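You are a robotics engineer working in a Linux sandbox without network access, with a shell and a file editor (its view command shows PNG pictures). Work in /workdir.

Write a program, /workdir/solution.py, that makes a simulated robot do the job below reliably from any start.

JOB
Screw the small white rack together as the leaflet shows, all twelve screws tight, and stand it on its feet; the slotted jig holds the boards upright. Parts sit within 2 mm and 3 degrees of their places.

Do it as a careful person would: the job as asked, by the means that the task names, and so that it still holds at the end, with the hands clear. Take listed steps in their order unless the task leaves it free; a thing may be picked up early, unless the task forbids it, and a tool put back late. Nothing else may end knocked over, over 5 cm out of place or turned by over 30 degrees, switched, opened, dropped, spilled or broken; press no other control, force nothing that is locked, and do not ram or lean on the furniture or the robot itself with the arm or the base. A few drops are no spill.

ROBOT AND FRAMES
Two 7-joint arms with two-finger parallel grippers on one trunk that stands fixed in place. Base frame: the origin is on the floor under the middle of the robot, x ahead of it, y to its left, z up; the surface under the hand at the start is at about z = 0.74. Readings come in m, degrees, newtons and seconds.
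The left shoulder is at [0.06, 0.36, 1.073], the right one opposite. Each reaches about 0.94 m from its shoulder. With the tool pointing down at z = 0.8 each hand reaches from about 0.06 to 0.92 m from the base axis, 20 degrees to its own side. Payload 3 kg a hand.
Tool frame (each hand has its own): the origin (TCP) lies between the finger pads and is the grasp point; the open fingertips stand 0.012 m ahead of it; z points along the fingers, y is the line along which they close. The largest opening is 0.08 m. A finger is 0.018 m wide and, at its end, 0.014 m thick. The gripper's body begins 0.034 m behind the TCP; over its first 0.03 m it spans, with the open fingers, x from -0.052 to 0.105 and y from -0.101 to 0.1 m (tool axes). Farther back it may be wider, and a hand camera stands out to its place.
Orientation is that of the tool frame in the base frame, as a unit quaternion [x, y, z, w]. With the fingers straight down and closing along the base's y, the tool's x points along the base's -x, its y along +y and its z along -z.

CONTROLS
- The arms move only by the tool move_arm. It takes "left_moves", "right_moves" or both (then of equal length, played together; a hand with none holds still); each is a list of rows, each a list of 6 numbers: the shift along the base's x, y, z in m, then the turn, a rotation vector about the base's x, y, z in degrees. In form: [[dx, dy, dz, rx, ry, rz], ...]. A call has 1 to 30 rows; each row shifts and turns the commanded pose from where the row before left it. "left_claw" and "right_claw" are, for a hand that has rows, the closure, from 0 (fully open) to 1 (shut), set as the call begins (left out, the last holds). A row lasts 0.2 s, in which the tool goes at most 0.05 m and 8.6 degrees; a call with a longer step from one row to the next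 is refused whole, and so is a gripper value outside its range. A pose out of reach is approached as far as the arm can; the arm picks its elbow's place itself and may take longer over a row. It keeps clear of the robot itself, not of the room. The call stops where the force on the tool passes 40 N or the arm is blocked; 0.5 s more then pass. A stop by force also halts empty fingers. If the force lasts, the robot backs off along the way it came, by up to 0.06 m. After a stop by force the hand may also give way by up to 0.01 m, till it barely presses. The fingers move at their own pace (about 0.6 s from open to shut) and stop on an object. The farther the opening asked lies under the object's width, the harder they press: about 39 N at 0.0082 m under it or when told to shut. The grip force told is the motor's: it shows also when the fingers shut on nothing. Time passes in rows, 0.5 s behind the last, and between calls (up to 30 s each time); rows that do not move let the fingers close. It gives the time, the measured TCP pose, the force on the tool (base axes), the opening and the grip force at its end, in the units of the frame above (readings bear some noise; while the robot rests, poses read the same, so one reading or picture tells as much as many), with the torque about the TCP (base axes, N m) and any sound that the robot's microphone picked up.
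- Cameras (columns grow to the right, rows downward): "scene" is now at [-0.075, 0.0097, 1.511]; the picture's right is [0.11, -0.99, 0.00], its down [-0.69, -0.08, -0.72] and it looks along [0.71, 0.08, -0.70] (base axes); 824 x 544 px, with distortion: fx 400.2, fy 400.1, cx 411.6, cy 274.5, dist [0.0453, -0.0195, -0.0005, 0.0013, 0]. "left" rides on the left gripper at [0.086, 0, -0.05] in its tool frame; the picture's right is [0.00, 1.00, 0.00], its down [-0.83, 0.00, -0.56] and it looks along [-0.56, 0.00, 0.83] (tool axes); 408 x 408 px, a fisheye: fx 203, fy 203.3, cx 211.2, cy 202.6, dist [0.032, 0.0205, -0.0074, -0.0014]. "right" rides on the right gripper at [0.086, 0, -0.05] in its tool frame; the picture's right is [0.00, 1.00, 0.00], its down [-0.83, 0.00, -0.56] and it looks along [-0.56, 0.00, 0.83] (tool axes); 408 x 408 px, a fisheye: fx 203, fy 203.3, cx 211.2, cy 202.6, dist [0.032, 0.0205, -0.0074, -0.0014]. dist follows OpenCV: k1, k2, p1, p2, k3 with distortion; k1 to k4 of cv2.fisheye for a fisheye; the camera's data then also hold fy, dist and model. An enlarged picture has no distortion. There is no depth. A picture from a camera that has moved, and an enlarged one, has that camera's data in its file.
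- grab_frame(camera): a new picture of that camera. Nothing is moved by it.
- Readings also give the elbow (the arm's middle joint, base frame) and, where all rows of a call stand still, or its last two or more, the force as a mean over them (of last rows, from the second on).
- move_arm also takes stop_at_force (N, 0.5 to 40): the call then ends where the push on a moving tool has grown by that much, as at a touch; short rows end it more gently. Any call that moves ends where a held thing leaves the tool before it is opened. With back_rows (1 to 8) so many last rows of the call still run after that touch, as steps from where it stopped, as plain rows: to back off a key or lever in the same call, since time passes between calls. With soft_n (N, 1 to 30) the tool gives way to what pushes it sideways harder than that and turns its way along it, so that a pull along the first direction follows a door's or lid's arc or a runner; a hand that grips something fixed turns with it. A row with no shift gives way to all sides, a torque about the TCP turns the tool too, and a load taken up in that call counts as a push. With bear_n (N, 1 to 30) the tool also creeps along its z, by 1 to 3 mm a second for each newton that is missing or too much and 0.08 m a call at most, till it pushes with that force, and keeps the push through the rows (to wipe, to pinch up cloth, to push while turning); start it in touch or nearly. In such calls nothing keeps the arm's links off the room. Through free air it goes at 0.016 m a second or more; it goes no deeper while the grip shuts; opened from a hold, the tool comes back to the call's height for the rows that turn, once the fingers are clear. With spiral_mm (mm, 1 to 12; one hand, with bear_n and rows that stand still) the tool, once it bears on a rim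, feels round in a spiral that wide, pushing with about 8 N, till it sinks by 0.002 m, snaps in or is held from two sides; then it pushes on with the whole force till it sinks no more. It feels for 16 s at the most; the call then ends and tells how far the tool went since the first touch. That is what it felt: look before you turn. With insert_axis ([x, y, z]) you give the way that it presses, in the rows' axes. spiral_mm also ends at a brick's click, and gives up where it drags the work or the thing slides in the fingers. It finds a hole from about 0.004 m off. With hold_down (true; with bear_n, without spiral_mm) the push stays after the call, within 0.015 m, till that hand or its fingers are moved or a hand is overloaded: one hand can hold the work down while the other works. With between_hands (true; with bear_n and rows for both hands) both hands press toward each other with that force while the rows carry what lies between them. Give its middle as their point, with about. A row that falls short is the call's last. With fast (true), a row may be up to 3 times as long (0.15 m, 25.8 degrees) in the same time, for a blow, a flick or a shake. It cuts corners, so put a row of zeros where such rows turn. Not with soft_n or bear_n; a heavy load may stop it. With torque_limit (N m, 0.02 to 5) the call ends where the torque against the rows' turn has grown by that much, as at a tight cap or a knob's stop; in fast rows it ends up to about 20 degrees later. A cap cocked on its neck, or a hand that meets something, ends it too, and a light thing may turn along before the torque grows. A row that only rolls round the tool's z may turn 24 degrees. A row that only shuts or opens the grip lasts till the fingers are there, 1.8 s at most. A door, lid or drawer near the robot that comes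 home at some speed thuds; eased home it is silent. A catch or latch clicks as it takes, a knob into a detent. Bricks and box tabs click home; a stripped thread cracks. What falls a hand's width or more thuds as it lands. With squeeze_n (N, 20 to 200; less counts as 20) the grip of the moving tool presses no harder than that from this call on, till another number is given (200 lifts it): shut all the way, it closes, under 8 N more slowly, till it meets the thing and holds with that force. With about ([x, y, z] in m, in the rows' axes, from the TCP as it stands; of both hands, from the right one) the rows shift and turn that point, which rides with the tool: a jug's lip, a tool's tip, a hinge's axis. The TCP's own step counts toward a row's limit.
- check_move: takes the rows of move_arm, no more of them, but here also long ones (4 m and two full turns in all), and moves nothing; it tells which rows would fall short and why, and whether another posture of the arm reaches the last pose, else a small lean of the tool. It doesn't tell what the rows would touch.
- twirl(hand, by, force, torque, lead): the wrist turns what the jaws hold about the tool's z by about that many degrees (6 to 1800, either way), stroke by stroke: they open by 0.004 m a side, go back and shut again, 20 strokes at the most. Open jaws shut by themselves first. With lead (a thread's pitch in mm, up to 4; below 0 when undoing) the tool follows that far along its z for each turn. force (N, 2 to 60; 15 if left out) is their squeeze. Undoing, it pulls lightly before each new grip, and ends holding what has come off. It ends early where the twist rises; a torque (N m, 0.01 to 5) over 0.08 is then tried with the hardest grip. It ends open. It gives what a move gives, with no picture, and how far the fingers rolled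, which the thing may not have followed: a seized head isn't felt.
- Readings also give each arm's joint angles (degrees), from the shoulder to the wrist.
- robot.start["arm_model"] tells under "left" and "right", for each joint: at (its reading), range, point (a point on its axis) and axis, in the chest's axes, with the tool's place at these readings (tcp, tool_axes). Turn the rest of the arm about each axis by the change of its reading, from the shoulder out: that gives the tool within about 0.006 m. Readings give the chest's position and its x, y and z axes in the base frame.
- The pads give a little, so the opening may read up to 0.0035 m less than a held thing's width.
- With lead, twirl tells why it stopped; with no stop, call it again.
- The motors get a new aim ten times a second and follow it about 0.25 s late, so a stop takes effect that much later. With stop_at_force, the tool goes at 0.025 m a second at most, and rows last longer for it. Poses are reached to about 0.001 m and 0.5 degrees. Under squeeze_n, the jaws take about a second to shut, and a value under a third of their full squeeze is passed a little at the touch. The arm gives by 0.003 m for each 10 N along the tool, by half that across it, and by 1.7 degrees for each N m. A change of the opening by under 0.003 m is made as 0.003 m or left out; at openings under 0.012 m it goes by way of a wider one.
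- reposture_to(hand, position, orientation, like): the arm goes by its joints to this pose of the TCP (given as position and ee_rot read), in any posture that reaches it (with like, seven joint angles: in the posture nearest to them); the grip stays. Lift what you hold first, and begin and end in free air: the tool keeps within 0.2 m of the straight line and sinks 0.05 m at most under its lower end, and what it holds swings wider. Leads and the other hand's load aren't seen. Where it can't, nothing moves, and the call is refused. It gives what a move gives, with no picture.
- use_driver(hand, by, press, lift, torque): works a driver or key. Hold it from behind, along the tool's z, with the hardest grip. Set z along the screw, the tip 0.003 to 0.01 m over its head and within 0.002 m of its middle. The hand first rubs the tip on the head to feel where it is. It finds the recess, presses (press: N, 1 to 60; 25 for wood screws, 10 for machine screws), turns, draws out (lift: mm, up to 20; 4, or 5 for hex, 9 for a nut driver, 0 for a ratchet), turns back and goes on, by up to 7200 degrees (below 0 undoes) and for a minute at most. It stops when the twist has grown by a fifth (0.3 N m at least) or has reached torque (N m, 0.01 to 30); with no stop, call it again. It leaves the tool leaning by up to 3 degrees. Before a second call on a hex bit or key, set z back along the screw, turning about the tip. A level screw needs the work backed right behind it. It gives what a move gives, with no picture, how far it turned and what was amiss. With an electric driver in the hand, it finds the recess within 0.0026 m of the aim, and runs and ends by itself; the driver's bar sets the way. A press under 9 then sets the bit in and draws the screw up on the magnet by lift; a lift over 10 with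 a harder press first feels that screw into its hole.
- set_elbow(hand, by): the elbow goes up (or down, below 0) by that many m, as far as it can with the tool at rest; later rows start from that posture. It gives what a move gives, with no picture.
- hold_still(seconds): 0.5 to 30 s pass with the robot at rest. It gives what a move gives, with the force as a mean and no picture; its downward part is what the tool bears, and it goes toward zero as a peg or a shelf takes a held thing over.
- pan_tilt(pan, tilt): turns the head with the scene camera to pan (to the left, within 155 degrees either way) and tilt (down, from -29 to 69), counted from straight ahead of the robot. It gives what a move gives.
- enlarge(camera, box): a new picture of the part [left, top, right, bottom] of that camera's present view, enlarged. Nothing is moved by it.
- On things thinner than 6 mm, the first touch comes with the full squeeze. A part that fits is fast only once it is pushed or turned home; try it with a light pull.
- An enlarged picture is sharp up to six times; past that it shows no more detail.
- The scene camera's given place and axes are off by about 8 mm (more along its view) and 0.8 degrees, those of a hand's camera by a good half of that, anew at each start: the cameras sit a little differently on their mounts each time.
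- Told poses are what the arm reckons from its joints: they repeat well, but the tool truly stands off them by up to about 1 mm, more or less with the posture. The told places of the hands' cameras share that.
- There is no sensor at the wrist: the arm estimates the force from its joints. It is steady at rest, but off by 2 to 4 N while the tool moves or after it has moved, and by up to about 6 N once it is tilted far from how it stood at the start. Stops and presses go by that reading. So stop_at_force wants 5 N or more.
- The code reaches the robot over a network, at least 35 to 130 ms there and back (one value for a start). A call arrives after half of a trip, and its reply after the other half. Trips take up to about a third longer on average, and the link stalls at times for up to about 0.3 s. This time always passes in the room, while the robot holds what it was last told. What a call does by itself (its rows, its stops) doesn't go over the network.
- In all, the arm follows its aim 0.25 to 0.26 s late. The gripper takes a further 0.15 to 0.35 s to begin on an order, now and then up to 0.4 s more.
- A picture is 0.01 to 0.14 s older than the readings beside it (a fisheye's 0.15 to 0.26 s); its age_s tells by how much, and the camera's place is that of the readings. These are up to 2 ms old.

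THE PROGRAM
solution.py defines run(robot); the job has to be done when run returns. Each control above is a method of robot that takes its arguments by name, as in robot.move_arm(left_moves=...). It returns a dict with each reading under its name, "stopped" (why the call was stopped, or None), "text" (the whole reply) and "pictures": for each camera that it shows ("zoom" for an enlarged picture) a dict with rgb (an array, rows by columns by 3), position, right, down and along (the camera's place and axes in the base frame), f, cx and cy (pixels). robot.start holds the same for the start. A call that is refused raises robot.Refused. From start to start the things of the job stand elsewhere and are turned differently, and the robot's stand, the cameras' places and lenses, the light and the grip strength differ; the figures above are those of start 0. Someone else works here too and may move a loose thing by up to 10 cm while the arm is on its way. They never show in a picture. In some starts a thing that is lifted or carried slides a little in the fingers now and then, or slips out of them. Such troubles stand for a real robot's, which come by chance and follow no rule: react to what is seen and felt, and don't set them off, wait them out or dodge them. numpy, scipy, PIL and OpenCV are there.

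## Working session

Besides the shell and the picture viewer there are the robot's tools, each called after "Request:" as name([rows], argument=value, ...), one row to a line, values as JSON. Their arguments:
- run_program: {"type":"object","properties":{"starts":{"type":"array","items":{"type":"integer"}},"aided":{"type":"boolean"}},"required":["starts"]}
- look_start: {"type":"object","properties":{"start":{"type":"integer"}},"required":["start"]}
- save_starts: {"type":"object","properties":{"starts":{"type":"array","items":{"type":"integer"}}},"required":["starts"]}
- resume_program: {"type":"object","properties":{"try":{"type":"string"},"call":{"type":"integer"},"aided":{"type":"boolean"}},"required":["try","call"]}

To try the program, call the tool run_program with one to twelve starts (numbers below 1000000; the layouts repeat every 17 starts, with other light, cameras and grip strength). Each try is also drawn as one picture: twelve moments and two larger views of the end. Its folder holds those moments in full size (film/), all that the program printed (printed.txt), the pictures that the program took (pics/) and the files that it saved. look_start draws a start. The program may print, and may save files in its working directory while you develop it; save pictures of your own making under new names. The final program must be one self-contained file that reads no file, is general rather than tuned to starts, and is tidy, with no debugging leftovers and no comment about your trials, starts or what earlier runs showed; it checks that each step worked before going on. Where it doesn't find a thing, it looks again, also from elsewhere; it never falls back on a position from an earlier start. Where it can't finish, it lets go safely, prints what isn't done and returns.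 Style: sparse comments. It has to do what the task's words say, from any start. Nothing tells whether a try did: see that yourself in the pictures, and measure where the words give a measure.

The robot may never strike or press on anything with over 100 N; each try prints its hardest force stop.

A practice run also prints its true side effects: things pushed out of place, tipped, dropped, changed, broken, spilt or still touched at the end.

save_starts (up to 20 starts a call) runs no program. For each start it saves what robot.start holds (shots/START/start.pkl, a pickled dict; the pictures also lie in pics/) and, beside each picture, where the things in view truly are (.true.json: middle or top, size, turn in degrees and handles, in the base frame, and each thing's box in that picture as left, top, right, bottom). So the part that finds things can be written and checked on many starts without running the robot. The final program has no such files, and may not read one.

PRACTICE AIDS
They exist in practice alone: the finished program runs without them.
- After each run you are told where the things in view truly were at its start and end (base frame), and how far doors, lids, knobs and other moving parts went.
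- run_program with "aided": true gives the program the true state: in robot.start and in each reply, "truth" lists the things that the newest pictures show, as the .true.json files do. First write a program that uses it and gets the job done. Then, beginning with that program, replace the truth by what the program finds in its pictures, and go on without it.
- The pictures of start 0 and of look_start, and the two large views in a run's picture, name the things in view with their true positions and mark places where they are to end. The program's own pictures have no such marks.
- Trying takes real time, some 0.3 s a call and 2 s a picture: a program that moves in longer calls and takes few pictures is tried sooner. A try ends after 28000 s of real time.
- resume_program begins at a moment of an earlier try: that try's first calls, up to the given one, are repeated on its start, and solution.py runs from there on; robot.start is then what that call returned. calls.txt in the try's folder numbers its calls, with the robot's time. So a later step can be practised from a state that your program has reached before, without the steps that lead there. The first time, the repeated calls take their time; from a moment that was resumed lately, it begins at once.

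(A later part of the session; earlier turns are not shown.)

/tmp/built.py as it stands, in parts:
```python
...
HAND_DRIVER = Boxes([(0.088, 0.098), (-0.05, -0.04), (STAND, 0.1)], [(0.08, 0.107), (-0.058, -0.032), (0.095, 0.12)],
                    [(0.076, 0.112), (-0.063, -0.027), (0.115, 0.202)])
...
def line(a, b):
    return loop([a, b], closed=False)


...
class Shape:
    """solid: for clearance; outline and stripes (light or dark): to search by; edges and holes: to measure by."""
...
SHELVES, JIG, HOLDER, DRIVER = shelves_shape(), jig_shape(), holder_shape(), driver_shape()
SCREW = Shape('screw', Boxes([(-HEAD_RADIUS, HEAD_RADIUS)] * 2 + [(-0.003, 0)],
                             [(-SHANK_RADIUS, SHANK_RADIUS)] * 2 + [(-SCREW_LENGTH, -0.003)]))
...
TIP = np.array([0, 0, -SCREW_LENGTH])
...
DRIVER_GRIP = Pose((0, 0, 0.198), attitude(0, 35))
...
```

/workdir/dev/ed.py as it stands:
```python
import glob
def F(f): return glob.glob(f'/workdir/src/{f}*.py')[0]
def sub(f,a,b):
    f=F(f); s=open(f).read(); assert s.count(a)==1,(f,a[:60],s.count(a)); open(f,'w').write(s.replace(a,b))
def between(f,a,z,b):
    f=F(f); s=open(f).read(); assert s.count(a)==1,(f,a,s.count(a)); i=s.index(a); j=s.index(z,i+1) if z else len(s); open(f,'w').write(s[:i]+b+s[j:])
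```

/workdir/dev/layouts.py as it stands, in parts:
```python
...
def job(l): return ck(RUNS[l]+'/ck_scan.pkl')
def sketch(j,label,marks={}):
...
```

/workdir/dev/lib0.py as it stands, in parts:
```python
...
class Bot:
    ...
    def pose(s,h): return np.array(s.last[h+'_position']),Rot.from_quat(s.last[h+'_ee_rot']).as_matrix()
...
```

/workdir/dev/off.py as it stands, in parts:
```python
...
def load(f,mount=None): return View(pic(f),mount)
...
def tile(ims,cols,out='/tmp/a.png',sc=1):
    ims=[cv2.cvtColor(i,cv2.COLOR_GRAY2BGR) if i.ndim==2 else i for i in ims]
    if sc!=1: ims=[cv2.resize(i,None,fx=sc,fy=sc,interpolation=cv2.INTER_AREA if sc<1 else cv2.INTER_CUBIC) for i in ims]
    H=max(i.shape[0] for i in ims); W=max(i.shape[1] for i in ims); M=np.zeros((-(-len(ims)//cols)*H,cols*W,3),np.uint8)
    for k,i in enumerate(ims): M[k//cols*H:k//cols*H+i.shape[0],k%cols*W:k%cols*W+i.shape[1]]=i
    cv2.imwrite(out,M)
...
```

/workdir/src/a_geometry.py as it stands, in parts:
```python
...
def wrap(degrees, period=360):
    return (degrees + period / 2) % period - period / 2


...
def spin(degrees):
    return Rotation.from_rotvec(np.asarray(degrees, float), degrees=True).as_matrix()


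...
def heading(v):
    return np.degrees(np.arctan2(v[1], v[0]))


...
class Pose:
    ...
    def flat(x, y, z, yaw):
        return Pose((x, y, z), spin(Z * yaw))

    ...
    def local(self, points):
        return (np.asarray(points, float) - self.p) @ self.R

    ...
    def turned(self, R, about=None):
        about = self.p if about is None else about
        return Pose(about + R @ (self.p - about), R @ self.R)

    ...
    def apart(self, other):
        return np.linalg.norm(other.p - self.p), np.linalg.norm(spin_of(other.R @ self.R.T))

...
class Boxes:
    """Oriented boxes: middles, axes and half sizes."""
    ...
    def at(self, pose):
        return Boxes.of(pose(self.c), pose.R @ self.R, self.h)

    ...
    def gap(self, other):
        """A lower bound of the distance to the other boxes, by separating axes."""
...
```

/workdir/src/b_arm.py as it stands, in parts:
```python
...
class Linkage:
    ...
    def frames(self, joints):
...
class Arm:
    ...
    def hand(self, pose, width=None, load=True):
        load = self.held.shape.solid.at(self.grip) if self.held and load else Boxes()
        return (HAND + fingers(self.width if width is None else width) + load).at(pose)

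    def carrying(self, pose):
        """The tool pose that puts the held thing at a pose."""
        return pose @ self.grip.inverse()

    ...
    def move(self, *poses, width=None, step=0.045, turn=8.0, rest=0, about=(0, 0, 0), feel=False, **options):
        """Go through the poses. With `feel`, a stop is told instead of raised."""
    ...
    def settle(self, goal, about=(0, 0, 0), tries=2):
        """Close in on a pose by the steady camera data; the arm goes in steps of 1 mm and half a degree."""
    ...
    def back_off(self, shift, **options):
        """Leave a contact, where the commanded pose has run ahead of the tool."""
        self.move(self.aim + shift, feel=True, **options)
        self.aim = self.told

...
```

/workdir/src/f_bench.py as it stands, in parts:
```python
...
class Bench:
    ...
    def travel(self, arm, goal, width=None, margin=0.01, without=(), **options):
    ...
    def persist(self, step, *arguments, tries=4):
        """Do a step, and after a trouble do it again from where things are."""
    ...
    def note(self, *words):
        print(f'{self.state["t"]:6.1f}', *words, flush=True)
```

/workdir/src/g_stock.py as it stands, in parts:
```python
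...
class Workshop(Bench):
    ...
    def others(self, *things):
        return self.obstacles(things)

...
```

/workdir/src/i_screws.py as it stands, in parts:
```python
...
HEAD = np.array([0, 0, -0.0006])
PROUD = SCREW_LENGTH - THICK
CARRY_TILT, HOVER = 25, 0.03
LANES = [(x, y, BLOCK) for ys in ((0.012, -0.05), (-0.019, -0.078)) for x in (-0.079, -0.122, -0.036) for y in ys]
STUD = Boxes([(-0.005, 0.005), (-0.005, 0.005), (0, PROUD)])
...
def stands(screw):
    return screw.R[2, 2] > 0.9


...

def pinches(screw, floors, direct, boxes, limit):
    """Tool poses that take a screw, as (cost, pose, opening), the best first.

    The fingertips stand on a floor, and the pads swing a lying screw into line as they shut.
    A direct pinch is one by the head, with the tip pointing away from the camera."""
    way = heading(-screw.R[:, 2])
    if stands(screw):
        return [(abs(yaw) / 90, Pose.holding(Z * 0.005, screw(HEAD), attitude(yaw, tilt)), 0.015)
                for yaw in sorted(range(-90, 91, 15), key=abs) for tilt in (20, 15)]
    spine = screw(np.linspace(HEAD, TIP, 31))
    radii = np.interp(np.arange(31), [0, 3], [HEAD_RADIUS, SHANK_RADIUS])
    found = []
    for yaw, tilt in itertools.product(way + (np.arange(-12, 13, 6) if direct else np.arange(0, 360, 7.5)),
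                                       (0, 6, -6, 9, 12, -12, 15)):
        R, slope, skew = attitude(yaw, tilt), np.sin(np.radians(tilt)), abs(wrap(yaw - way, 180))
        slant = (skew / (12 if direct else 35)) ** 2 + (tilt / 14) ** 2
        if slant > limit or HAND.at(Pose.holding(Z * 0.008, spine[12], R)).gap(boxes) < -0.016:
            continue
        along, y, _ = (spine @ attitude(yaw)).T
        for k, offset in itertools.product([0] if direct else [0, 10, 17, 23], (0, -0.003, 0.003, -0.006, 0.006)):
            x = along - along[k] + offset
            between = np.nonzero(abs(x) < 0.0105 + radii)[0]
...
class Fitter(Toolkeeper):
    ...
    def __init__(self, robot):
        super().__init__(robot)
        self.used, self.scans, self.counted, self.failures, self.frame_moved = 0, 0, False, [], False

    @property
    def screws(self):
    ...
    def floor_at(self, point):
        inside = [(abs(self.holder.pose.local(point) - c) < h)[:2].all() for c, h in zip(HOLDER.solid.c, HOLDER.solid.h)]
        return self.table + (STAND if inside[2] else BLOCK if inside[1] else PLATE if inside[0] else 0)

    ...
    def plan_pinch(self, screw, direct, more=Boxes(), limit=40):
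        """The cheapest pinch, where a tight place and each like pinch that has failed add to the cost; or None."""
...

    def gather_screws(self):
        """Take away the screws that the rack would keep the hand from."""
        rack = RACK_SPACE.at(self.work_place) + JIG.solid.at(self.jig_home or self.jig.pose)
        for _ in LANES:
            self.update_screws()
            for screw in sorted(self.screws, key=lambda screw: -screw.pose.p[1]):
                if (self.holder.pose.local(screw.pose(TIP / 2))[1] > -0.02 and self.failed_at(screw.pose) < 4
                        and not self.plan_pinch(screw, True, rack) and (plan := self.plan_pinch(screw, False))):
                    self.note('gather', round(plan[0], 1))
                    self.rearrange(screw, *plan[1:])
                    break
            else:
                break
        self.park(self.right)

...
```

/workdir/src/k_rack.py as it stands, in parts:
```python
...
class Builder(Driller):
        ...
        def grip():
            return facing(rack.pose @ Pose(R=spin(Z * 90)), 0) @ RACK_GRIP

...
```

```bash
cd /workdir; cat dev/rec.py dev/off.py dev/layouts.py; cat src/e_find.py | head -220; nproc; free -g | head -2
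```

```text
import pickle,time,io,sys,types,base64,zlib,traceback
np.set_printoptions(precision=4,suppress=True,linewidth=170)
class Recorder:
    """dev only: keeps pictures, with tags, and truth"""
    def __init__(s,robot,n=0): s.r=robot; s.start=robot.start; s.Refused=robot.Refused; s.log=[]; s.tag=''; s.truth=[]; s.n=n; s.job=None
    def __getattr__(s,name):
        def f(**k):
            s.n+=1
            r=getattr(s.r,name)(**k)
            if 'truth' in r: s.truth=r['truth']
            s.last=r
            if name=='enlarge' and s.job is not None:
                j=s.job; s.log.append(dict(tag=s.tag,cam=k['camera'],n=s.n,truth=r.get('truth'),t=j.state['t'],
                    mount=(j.scene_fix if k['camera']=='scene' else getattr(j,k['camera']).mount).__dict__,
                    things=[(t.shape.name,t.pose.p,t.pose.R) for t in j.things],width={a.side:a.width for a in(j.left,j.right)}))
            return r
        return f
def _named():
    d={k:v for k,v in globals().items() if isinstance(v,(type,Shape)) and not k.startswith('_') and (isinstance(v,Shape) or v.__module__==Pose.__module__)}
    d.update({'FRAMES0':FRAMES[0],'FRAMES1':FRAMES[1]}); return d
class _P(pickle.Pickler):
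    def persistent_id(s,o):
        if isinstance(o,Recorder): return 'rec'
        return s.ids.get(id(o))
def checkpoint(job,name):
    f=io.BytesIO(); p=_P(f,2); p.ids={id(v):k for k,v in _named().items()}
    state,lens=job.state,job.lens
    job.state={k:v for k,v in state.items() if k!='pictures'}
    job.lens={c:{k:(v.shape if k=='rgb' else v) for k,v in l.items()} for c,l in lens.items()}
    p.dump((job.robot.n,job)); job.state,job.lens=state,lens
    open(f'ck_{name}.pkl','wb').write(f.getvalue()); job.note('CK',name); savelog(job)
def savelog(job): pickle.dump(job.robot.log,open('log.pkl','wb'))
def restore(robot,data):
    rec=Recorder(robot); d=_named()
    class U(pickle.Unpickler):
        def persistent_load(s,k): return rec if k=='rec' else d[k]
    rec.n,job=U(io.BytesIO(data)).load(); rec.job=job
    for l in job.lens.values(): l['rgb']=np.zeros(l['rgb'],np.uint8)
    return job
def fresh(robot,cls):
    rec=Recorder(robot); rec.job=cls(rec); return rec.job
def tru(job,word):
    for t in job.robot.truth:
        if word in t['name'] and 'size' in t: print('   T',t['name'],t['centre'],t['yaw'],t['tilt'])
def guarded(job,f):
    try: f()
    except Exception: traceback.print_exc(limit=-4,file=sys.stdout)
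    savelog(job)
def trn(job,word,near,r=0.03):
    for t in job.robot.truth:
        if word in t['name'] and 'size' in t and np.linalg.norm(np.array(t['centre'])-near)<r: print('   T',t['name'],t['centre'],'tilt',t['tilt'])
def _note(self,*words):
    with open('notes.txt','a') as f: print(f'{self.state["t"]:6.1f} #{self.robot.n}',*words,file=f)
Bench.note=_note
import sys,glob,json,pickle,time,os
src=''.join(open(f).read() for f in sorted(glob.glob('/workdir/src/[a-y]_*.py')))
open('/tmp/built.py','w').write(src); exec(compile(src,'/tmp/built.py','exec'))
np.set_printoptions(precision=4,suppress=True,linewidth=170)
def pic(f):
    z=json.load(open(f[:-4]+'.json')); z['rgb']=cv2.imread(f)[:,:,::-1].copy(); return z
def load(f,mount=None): return View(pic(f),mount)
def bgr(log,gain=1): return np.clip((np.exp(log)-12)*gain,0,255).astype(np.uint8)[:,:,::-1].copy()
def tile(ims,cols,out='/tmp/a.png',sc=1):
    ims=[cv2.cvtColor(i,cv2.COLOR_GRAY2BGR) if i.ndim==2 else i for i in ims]
    if sc!=1: ims=[cv2.resize(i,None,fx=sc,fy=sc,interpolation=cv2.INTER_AREA if sc<1 else cv2.INTER_CUBIC) for i in ims]
    H=max(i.shape[0] for i in ims); W=max(i.shape[1] for i in ims); M=np.zeros((-(-len(ims)//cols)*H,cols*W,3),np.uint8)
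    for k,i in enumerate(ims): M[k//cols*H:k//cols*H+i.shape[0],k%cols*W:k%cols*W+i.shape[1]]=i
    cv2.imwrite(out,M)
def truth(layout):
    T={}
    for c in('scene','left','right'):
        for t in json.load(open(f'/workdir/shots/{layout}/pics/000_{c}.true.json'))['things']: T[(t['name'],tuple(t['centre']))]=t
    return list(T.values())
def draw(im,v,segs,col=(0,255,0)):
    for s in segs:
        a,b=v.project(np.array(s[:2]))*8
        if max(abs(a).max(),abs(b).max())<1e6: cv2.line(im,tuple(int(x) for x in a),tuple(int(x) for x in b),col,1,cv2.LINE_AA,3)
    return im
exec(open('/workdir/dev/rec.py').read())
class _Dummy:
    start={}; Refused=Exception
def ck(f): return restore(_Dummy(),open(f,'rb').read())
def runviews(run):
    """[(log entry, View)] of a run folder"""
    L=pickle.load(open(f'{run}/log.pkl','rb')); fs=sorted(glob.glob(f'{run}/pics/*zoom.png'),key=lambda f:int(os.path.basename(f).split('_')[0]))
    fs=fs[-len(L):] if len(fs)>len(L) else fs; out=[]
    for l,f in zip(L,fs):
        if l['cam']=='scene': v=load(f); v.pose=v.pose@Pose(**l['mount'])
        else: v=load(f,Pose(**l['mount']))
        l['file']=f; out.append((l,v))
    return out
exec(open('/workdir/dev/off.py').read())
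RUNS={int(r.split('start')[1])%17:r for r in glob.glob('/workdir/runs/04[34]_start*')}
def job(l): return ck(RUNS[l]+'/ck_scan.pkl')
def sketch(j,label,marks={}):
    S=1100; im=np.full((330,380,3),255,np.uint8); P=lambda p:(int(190-p[1]*S),int(140-p[0]*S))
    for c,h in zip(HOLDER.solid.c,HOLDER.solid.h): cv2.rectangle(im,P(c-h),P(c+h),(160,160,160),1)
    for s in j.screws:
        a,b=j.holder.pose.local(s.pose([HEAD,TIP])); col=marks.get(s,((0,0,0),''))
        cv2.line(im,P(a),P(b),col[0],3); cv2.circle(im,P(a),4,col[0],-1)
        cv2.putText(im,col[1],(P(a)[0]+5,P(a)[1]-4),0,0.38,(255,0,0),1)
    cv2.putText(im,label,(150,20),0,0.6,(0,0,255),2); return im


# ---------------------------------------------------------------- finding and measuring

def cue_map(kind, views, points):
    """How clearly each point of a plane shows an edge (as a doubled angle), a stripe, a spot or orange."""
    pitch = np.linalg.norm(points[0, 1] - points[0, 0])
    total, count = np.zeros(points.shape[:2] + (2,), np.float32), np.zeros(points.shape[:2], np.float32)
    for view in views:
        plan, seen = view.plan(points), view.sees(points, 6)
        if kind == 'edge':
            plan = cv2.GaussianBlur(plan, (0, 0), 0.7)
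            gx, gy = (cv2.Sobel(plan, cv2.CV_32F, *order, scale=1 / 8) for order in ((1, 0), (0, 1)))
            xx, yy, xy = (gx * gx).sum(2), (gy * gy).sum(2), (gx * gy).sum(2)
            total += np.dstack([xx - yy, 2 * xy]) * (seen / (xx + yy + 0.07 ** 2))[..., None]
        elif kind == 'orange':
            total[..., 0] += np.clip((plan[..., 0] - plan[..., 1] - 0.45) / 0.15, 0, 1) * seen
        else:
            window = np.ones((2 * int((0.007 if kind == 'spot' else 0.017) / pitch) + 1,) * 2, np.uint8)
            if kind == 'light':
                relief = cv2.morphologyEx(plan[..., 2], cv2.MORPH_TOPHAT, window)
            else:
                relief = cv2.morphologyEx(plan.mean(2), cv2.MORPH_BLACKHAT, window)
            total[..., 0] += np.minimum(relief / 0.4, 1) * seen
        count += seen
    return total / np.maximum(count, 1)[..., None]


def stencil(kind, lines, side):
    """The pattern that lines (in pixels from the middle) leave on a cue map, less its surroundings."""
    image = np.zeros((2 * side + 1, 2 * side + 1, 2), np.float32)
    for a, b in lines:
        length = np.linalg.norm(b - a)
        x, y = np.round(np.linspace(a, b, 1 + int(2 * length))[:, :2] + side).astype(int).T
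        value = -level(2 * heading(b - a)) if kind == 'edge' else X
        np.add.at(image, (y, x), value[:2] * length / len(x))
    blur = {'edge': 3.5, 'spot': 3.5, 'orange': 30}.get(kind, 7)
    return cv2.GaussianBlur(image, (0, 0), 0.8) - 0.8 * cv2.GaussianBlur(image, (0, 0), blur)


def search(shape, views, centre, half, yaws, pitch=0.002, count=1):
    """The best flat poses, with their scores, of a shape whose origin is near `centre`, at that height."""
    side = int(np.linalg.norm(shape.outline[:, :2, :2], axis=2).max() / pitch) + 12
    layers = []
    for kind, lines in shape.cues:
        weight = pitch / np.linalg.norm(lines[:, 1] - lines[:, 0], axis=1).sum() / len(shape.cues)
        for z in np.unique(lines[:, 0, 2]):
            points = grid(Pose(centre + Z * z), np.add(half, side * pitch), pitch)
            layers.append((kind, lines[lines[:, 0, 2] == z] / pitch, cue_map(kind, views, points) * weight))
    best = turns = None
    for yaw in yaws:
        score = sum(cv2.matchTemplate(np.float32(cues), stencil(kind, lines @ spin(Z * yaw).T, side), cv2.TM_CCORR)
                    for kind, lines, cues in layers)
        if best is None:
            best, turns = score, np.full(score.shape, float(yaw))
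        turns[score > best] = yaw
        best = np.maximum(best, score)
    found = []
    for _ in range(count):
        row, column = np.unravel_index(best.argmax(), best.shape)
        x, y = centre[:2] + (np.array([column, row]) - (np.array(best.shape[::-1]) - 1) / 2) * pitch
        found.append((Pose.flat(x, y, centre[2], turns[row, column]), float(best[row, column])))
        cv2.circle(best, (int(column), int(row)), int(0.06 / pitch), -1, -1)
    return found


def locate(shape, views, centre, half, yaw=0, turn=90, count=3):
    """A coarse search, then a fine one at the likeliest places; gives poses and scores, the best first."""
    rough = search(shape, views, centre, half, yaw + np.arange(-turn, turn + 1, 4.0), 0.004, count)
    fine = [search(shape, views, pose.p, (0.01, 0.01), pose.yaw + np.array([-3, -1, 1, 3]))[0] for pose, _ in rough]
    return sorted(fine, key=lambda found: -found[1])


def identify_frame(views, pose):
    """Which frame has its holes at the pose, and its pose the right way round."""
    def likeness(choice):
        rail = choice[0].cues[1][1]
        points = np.linspace(rail[:, 0], rail[:, 1], 200).reshape(-1, 3)
        points = choice[1](points[points[:, 0] > 0.14])
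        tones = [view.sample(view.project(points[view.sees(points)])[None])[0, :, 2]
                 for view in views if view.sees(points).any()]
        return np.mean(np.concatenate(tones)) if tones else 0.0

    return max(itertools.product(FRAMES, (pose, pose.turned(spin(Z * 180)))), key=likeness)


def edge_marks(view, shape, pose, reach, cover=Boxes(), spacing=0.004):
    """Points of the shape's visible edges, with the edge found beside each in the picture."""
    eye = pose.local(view.pose.p)
    points, ways = [], []
    for a, b, *normals in shape.edges:
        if max(unit(eye - (a + b) / 2) @ normal for normal in normals) > 0.03:
            count = max(1, int(np.linalg.norm(b - a) / spacing))
            points.append(a + (b - a) * (np.arange(count)[:, None] + 0.5) / count)
            ways.append(np.tile(unit(b - a), (count, 1)))
    return trace(view, pose, np.vstack(points), np.vstack(ways), reach, shape.solid.at(pose) + cover)


def trace(view, pose, points, ways, reach, cover, dark=False):
    """Find the edges that run along `ways` beside the points; with `dark`, those that are dark on one given side."""
    keep = view.sees(pose(points), 5) & ~cover.hide(view.pose.p, pose(points))
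    if not keep.any():
        return None
    points, ways = points[keep], ways[keep]
    pixels, scale = view.project(pose(points)), view.scale(pose(points))
    along = unit(view.project(pose(points + ways * 1e-3)) - pixels)
    across = along[:, ::-1] * [-1, 1]
    span = np.maximum(reach * scale, 2.5)
    offsets = np.linspace(-1.25, 1.25, 41) * span[:, None]
    line = pixels[:, None] + offsets[..., None] * across[:, None]
    half = np.maximum(span / 16, 0.8)[:, None, None] * across[:, None]
    slope = sum(view.sample(line + side + half) - view.sample(line + side - half)
                for side in (along[:, None] * k for k in (-2, -1, 0, 1, 2))) / 5
    slope = np.maximum(slope.mean(2), 0) if dark else np.linalg.norm(slope, axis=2)
    peak = 1 + (slope * np.exp(-0.7 * (offsets / span[:, None]) ** 2))[:, 1:-1].argmax(1)
    rows = np.arange(len(peak))
    left, top, right = (slope[rows, peak + k] for k in (-1, 0, 1))
    shift = offsets[rows, peak] + span / 16 * np.clip((right - left) / (4 * top - 2 * left - 2 * right + 1e-9), -1, 1)
    weight = np.clip(top / 0.2, 0, 1) * (top > 0.05)
    return points, pixels + shift[:, None] * across, across / scale[:, None], weight


def find_hole(view, pose, radius, reach):
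    """The pixel of the middle of a dark disc near the origin of a pose, on its xy plane, or None."""
    pitch = radius / 8
    points = grid(pose, reach + 2 * radius, pitch)
    if not view.sees(pose(np.array([[1, 0, 0], [-1, 0, 0], [0, 1, 0], [0, -1, 0]]) * radius * 1.3)).all():
        return None
    plan = view.plan(points).mean(2)
    y, x = np.mgrid[-14:15, -14:15]
    distance = np.hypot(x, y)
    inner, outer = distance < 7.5, (distance > 9) & (distance < 13)
    match = cv2.matchTemplate(plan, np.float32(outer / outer.sum() - inner / inner.sum()), cv2.TM_CCORR)
    _, contrast, _, place = cv2.minMaxLoc(match)
    if contrast < 0.3:
        return None
    middle = np.array(place) + 14.0
    light = np.exp(plan)
    angles = np.linspace(0, 2 * np.pi, 40, endpoint=False)
    spokes, radii = np.c_[np.cos(angles), np.sin(angles)], np.linspace(4, 12, 33)
    for _ in range(2):
        profile = view.sample(middle + spokes[:, None] * radii[:, None], light)
        slope = np.maximum(np.diff(profile, axis=1), 0) ** 2 + 1e-9
        rim = slope @ (radii[1:] + radii[:-1]) / 2 / slope.sum(1)
        circle = least_squares(lambda v: spokes @ v[:2] + v[2] - rim, [0, 0, 8], loss='cauchy', f_scale=0.3)
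        middle = middle + circle.x[:2]
    if abs(circle.x[2] - 8) > 2 or np.median(abs(circle.fun)) > 0.6:
        return None
    return view.project(pose([*((middle - (np.array(plan.shape) - 1) / 2) * pitch), 0]))


def hole_marks(view, shape, pose, reach, cover=Boxes()):
    """Like edge_marks, two marks for each hole that shows."""
    marks = []
    for hole in shape.holes[~cover.hide(view.pose.p, pose(shape.holes))]:
        pixel = find_hole(view, pose @ Pose(hole), shape.radius, reach)
        if pixel is not None:
            marks += [(hole, pixel, axis / view.scale(pose(hole)), 1.0) for axis in np.eye(2)]
    return tuple(map(np.array, zip(*marks))) if marks else None


def misfit(view, marks, pose):
    points, pixels, across, _ = marks
    return ((view.project(pose(points)) - pixels) * across).sum(1)


def freedom(pose, shifts=(), turns=()):
    """Unit steps of a pose along and about directions of the base frame."""
    return np.array([np.r_[way @ pose.R * 1e-3, 0, 0, 0] for way in shifts]
                    + [np.r_[0, 0, 0, way @ pose.R * 0.5] for way in turns])


FREE = np.diag([1e-3] * 3 + [0.5] * 3)
FLAT, LEVEL = FREE[[0, 1, 5]], FREE[[0, 1, 2, 5]]


def refine(shape, views, pose, free=FLAT, reaches=(0.006, 0.003, 0.0015, 0.001), marker=edge_marks, cover=Boxes()):
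    """Fit the pose to the pictures; gives it with the share of marks that agree, and their number."""
    share, agreed = 0.0, 0
    for reach in reaches:
        seen = [(view, marks) for view in views if (marks := marker(view, shape, pose, reach, cover))]
        if not seen:
            return pose, 0.0, 0
        weight = np.concatenate([marks[3] for _, marks in seen])

        def errors(change):
            moved = pose.nudged(change @ free)
            return np.r_[np.concatenate([misfit(view, marks, moved) for view, marks in seen]) * weight / reach,
                         change * 2e-5 / reach]

        fit = least_squares(errors, np.zeros(len(free)), loss='cauchy', f_scale=0.25, max_nfev=12)
        pose = pose.nudged(fit.x @ free)
        good = (weight > 0) & (abs(fit.fun[:len(weight)]) < 0.5 * weight)
        share, agreed = good.mean(), int(good.sum())
    return pose, share, agreed
2
               total        used        free      shared  buff/cache   available
Mem:               3           0           3           0           0           3
```

```bash
cd /workdir; cp -r src /tmp/src_046; cat > /tmp/p.py <<'EOF'
exec(open('/workdir/dev/ed.py').read())
sub('i_s','''def pinches(screw''','''def rolled(screw, degrees):
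    """A lying screw rolls like a cone, round a point beyond its tip."""
    return screw.turned(spin(Z * degrees), screw(-Z * APEX))


def pinches(screw''')
sub('i_s',"CARRY_TILT, HOVER = 25, 0.03\n","CARRY_TILT, HOVER, APEX, FAIR = 25, 0.03, 0.053, 8\n")
sub('i_s',"(0, 6, -6, 9, 12, -12, 15)","(0, 5, -6, 8, 12, -12, 15)")
sub('i_s','''    def gather_screws(self):''','''    def strokes(self, screw):
        """Ways to roll a screw with the driver's bit, as (cost, the bit's path, the screw's pose then)."""
        walls, start = self.others(self.driver, *self.screws), screw.pose
        neighbours = sum((thing.solid for thing in self.screws if thing is not screw), Boxes())
        floor = self.floor_at(start(TIP / 2))
        gear = DRIVER.solid + self.right.hand(DRIVER_GRIP, 0.042, load=False)
        for sign, depth in itertools.product((1, -1), (0.009, 0.021)):
            path, cost = [], depth / 0.012
            for angle, behind in [(0, 0.0075)] + [(angle, 0.0046) for angle in range(6, 80, 6)]:
                end = rolled(start, sign * angle)
                bit = rolled(end, -sign * np.degrees(behind / (APEX - depth)))(-Z * depth)
                path.append(Pose.flat(*bit[:2], floor + 0.0008, self.holder.pose.yaw))
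                if (gear.at(path[-1] + Z * 0.003).gap(walls) < 0.0005 or self.floor_at(bit) != floor
                        or not angle and DRIVER.solid.at(path[0]).gap(neighbours) < 0
                        or angle and any(self.floor_at(point) != floor for point in end([HEAD, TIP]))):
                    break
                solid = SCREW.solid.at(end + Z * 0.005)
                if angle and solid.gap(walls) < min(0.003, SCREW.solid.at(start + Z * 0.005).gap(walls)):
                    break
                cost += 0.05 + 2 * (angle > 0 and solid.at(Pose(-Z * 0.005)).gap(neighbours) < 0.001)
                if angle and angle % 12 == 0:
                    yield cost + 4 * sum(path[0].apart(done)[0] < 0.004 for done in self.raked), list(path), end

    def plan_stroke(self, screw):
        """The stroke after which a screw is easiest to pinch, as (cost, path, pose); or None."""
        start, best, limit = screw.pose, None, 60
        for cost, path, end in sorted(self.strokes(screw), key=lambda stroke: stroke[0]):
            screw.pose = end
            plan = self.plan_pinch(screw, False, limit=min(limit - cost, 20))
            cost += plan[0] if plan else 40 - len(path)
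            if cost < limit:
                best, limit = (cost, path, end), cost
        screw.pose = start
        return best

    def rake(self, screws):
        """Roll screws out of corners with the driver's bit; tells whether any could be."""
        arm, paths = self.right, []
        for screw in screws:
            if not stands(screw.pose) and (stroke := self.plan_stroke(screw)):
                self.note('stroke', round(stroke[0], 1), len(stroke[1]), self.holder.pose.local(screw.pose.p).round(3))
                paths.append(stroke[1])
                screw.pose, self.counted = stroke[2], False
        if not paths:
            return False
        self.raked += [path[0] for path in paths]
        self.persist(self.take_driver)
        try:
            for path in paths:
                path = [arm.carrying(pose) for pose in path]
                self.travel(arm, path[0] + Z * 0.03, margin=0.003)
                arm.move(path[0] + Z * 0.008, step=0.012, rest=2)
                arm.settle(path[0] + Z * 0.008, arm.grip.p, 1)
                slip = arm.aim.p - path[0].p - Z * 0.008
                if not arm.move(arm.aim - Z * 0.008, step=0.003, feel=True, stop_at_force=6):
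                    self.note('raked', arm.move(*(Pose(pose.p + slip, arm.aim.R) for pose in path[1:]), step=0.002, feel=True, stop_at_force=8))
                arm.back_off(Z * 0.03, step=0.012)
        finally:
            self.persist(self.return_driver)
        return True

    def gather_screws(self):''')
sub('i_s','''0, 0, False, [], False
''','''0, 0, False, [], False
        self.raked = []
''')
EOF
python /tmp/p.py; cat > /tmp/t.py <<'EOF'
exec(open('/workdir/dev/layouts.py').read())
ims=[]
for l in map(int,sys.argv[1:]):
    j=job(l); j.hand_driver.shape=Shape('hand driver',HAND_DRIVER); j.raked=[]
    j.jig.pose=j.work_place; j.frames[0].pose=j.frames[1].pose+Z*0.014
    marks={}; t0=time.time(); extra=[]
    for s in j.screws:
        d=j.plan_pinch(s,True); p=d or j.plan_pinch(s,False)
        sk=abs(wrap(heading(p[1].R[:,0])-heading(s.pose.R[:,2]),180)) if p and not stands(s.pose) else 0
        txt=('D' if d else '')+(f'{p[0]:.0f}' if p else 'X')+(f'/{sk:.0f}' if sk>20 else '')
        col=(0,160,0) if d else (0,0,0)
        if not p or p[0]>FAIR:
            st=j.plan_stroke(s); col=(0,0,255)
            txt+=f'>{st[0]:.0f}' if st else '>X'
            if st: extra.append(st)
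        marks[s]=(col,txt)
    im=sketch(j,str(l),marks); P=lambda p:(int(190-p[1]*1100),int(140-p[0]*1100))
    for c,path,end in extra:
        a,b=j.holder.pose.local(end([HEAD,TIP])); cv2.line(im,P(a),P(b),(255,150,0),1); cv2.circle(im,P(a),3,(255,150,0),1)
    ims.append(im); print(l,round(time.time()-t0),[m[1] for m in marks.values()],flush=True)
pickle.dump(ims,open(f'/tmp/ims{sys.argv[1]}.pkl','wb'))
EOF
(python /tmp/t.py 0 1 2 3 4 5 6 7 8 > /tmp/o1 2>&1 &) ; sleep 1; python /tmp/t.py 9 10 11 12 13 14 15 16; sleep 20; cat /tmp/o1
```

```text
9 12 ['D0', 'D0', '8>16', 'D1', '3', '11/90>5', 'X>7', '1/30', 'D1', '4/45', 'D1', '3/22']
10 13 ['D0', 'D0', '2', '2', 'D2', '9/45>13', '9/82>1', '3/52', 'X>13', '2', '8/60', '16/75>12']
11 11 ['D0', 'D0', '4/52', '2/45', '19/45>14', '6/68', '7/75', '2/45', '4', '15/37>3', 'X>1', 'D1']
12 7 ['D0', 'D0', '1/30', '1/37', '4/38', 'X>2', '2/45', 'D0', '4/60', 'D0', '3', '14/45>4']
13 18 ['5', 'D1', 'D2', '1/22', 'D1', '13/38>13', '3/45', '1/37', '8/45', '19/82>10', 'D2', '13/45>15']
14 6 ['D0', 'D0', 'D0', 'D2', '2/45', '13/68>1', '9/68>7', 'D2', '2/22', '1/30', '5', '1/22']
15 5 ['5/60', '2', '5/37', '1', '2/52', '1/30', 'D0', 'D3', '4/22', '8', 'X>X', '3']
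16 21 ['D0', '2/52', '3/52', 'X>12', '12/75>19', '2/38', '4/30', '1/38', 'D0', '5/68', '7', '6/45']
0 10 ['D0', 'D0', '1/38', 'D0', '9/60>6', 'D0', 'X>10', '2/52', '14/68>6', '2/45', '6/68', '6/45']
1 12 ['D1', 'D0', 'D0', 'D1', '18/68>3', '7/30', '11/45>11', '5', '10/45>1', '10>4', 'D0', '17/38>15']
2 24 ['D0', 'X>28', 'X>4', '15/82>12', '9/83>10', 'D0', '2/45', 'D2', 'D2', '14/52>16', 'D3', '4/38']
3 18 ['D0', 'D0', 'D1', 'D2', '1/22', '4', '19/60>24', 'X>11', 'D0', '17/75>10', '6/22', '5/30']
4 10 ['5/52', '8>1', '5/37', '4/38', '1/22', '11/82>1', 'D0', '3/38', '10/82>12', 'D0', '5', '4/45']
5 22 ['D1', '16/68>1', 'X>4', 'D0', '4', 'X>16', '14/75>17', '1/38', '2/38', 'D1', 'D0', 'D1']
6 10 ['D0', 'D0', 'D0', '15/30>5', '9/30>7', '1/38', '4', '7/52', '6/60', 'D1', 'X>X']
```

```bash
cd /workdir; sleep 20; tail -2 /tmp/o1; cat > /tmp/m.py <<'EOF'
exec(open('/workdir/dev/off.py').read())
ims=pickle.load(open('/tmp/ims0.pkl','rb'))+pickle.load(open('/tmp/ims9.pkl','rb'))
ims=[i[30:300,40:340] for i in ims]
tile(ims[:16],4,sc=1.3)
EOF
python /tmp/m.py
```

```text
7 11 ['D2', '2/38', '2/38', '1/38', '4', 'D0', '1', 'X>4', '1/30', '13/82>9', '5/68', '3/45']
8 9 ['D0', '7/30', '3/22', 'D0', 'D1', '14/90>6', 'X>1', '3/22', 'D0', 'D0', '8/38', '8>X']
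```

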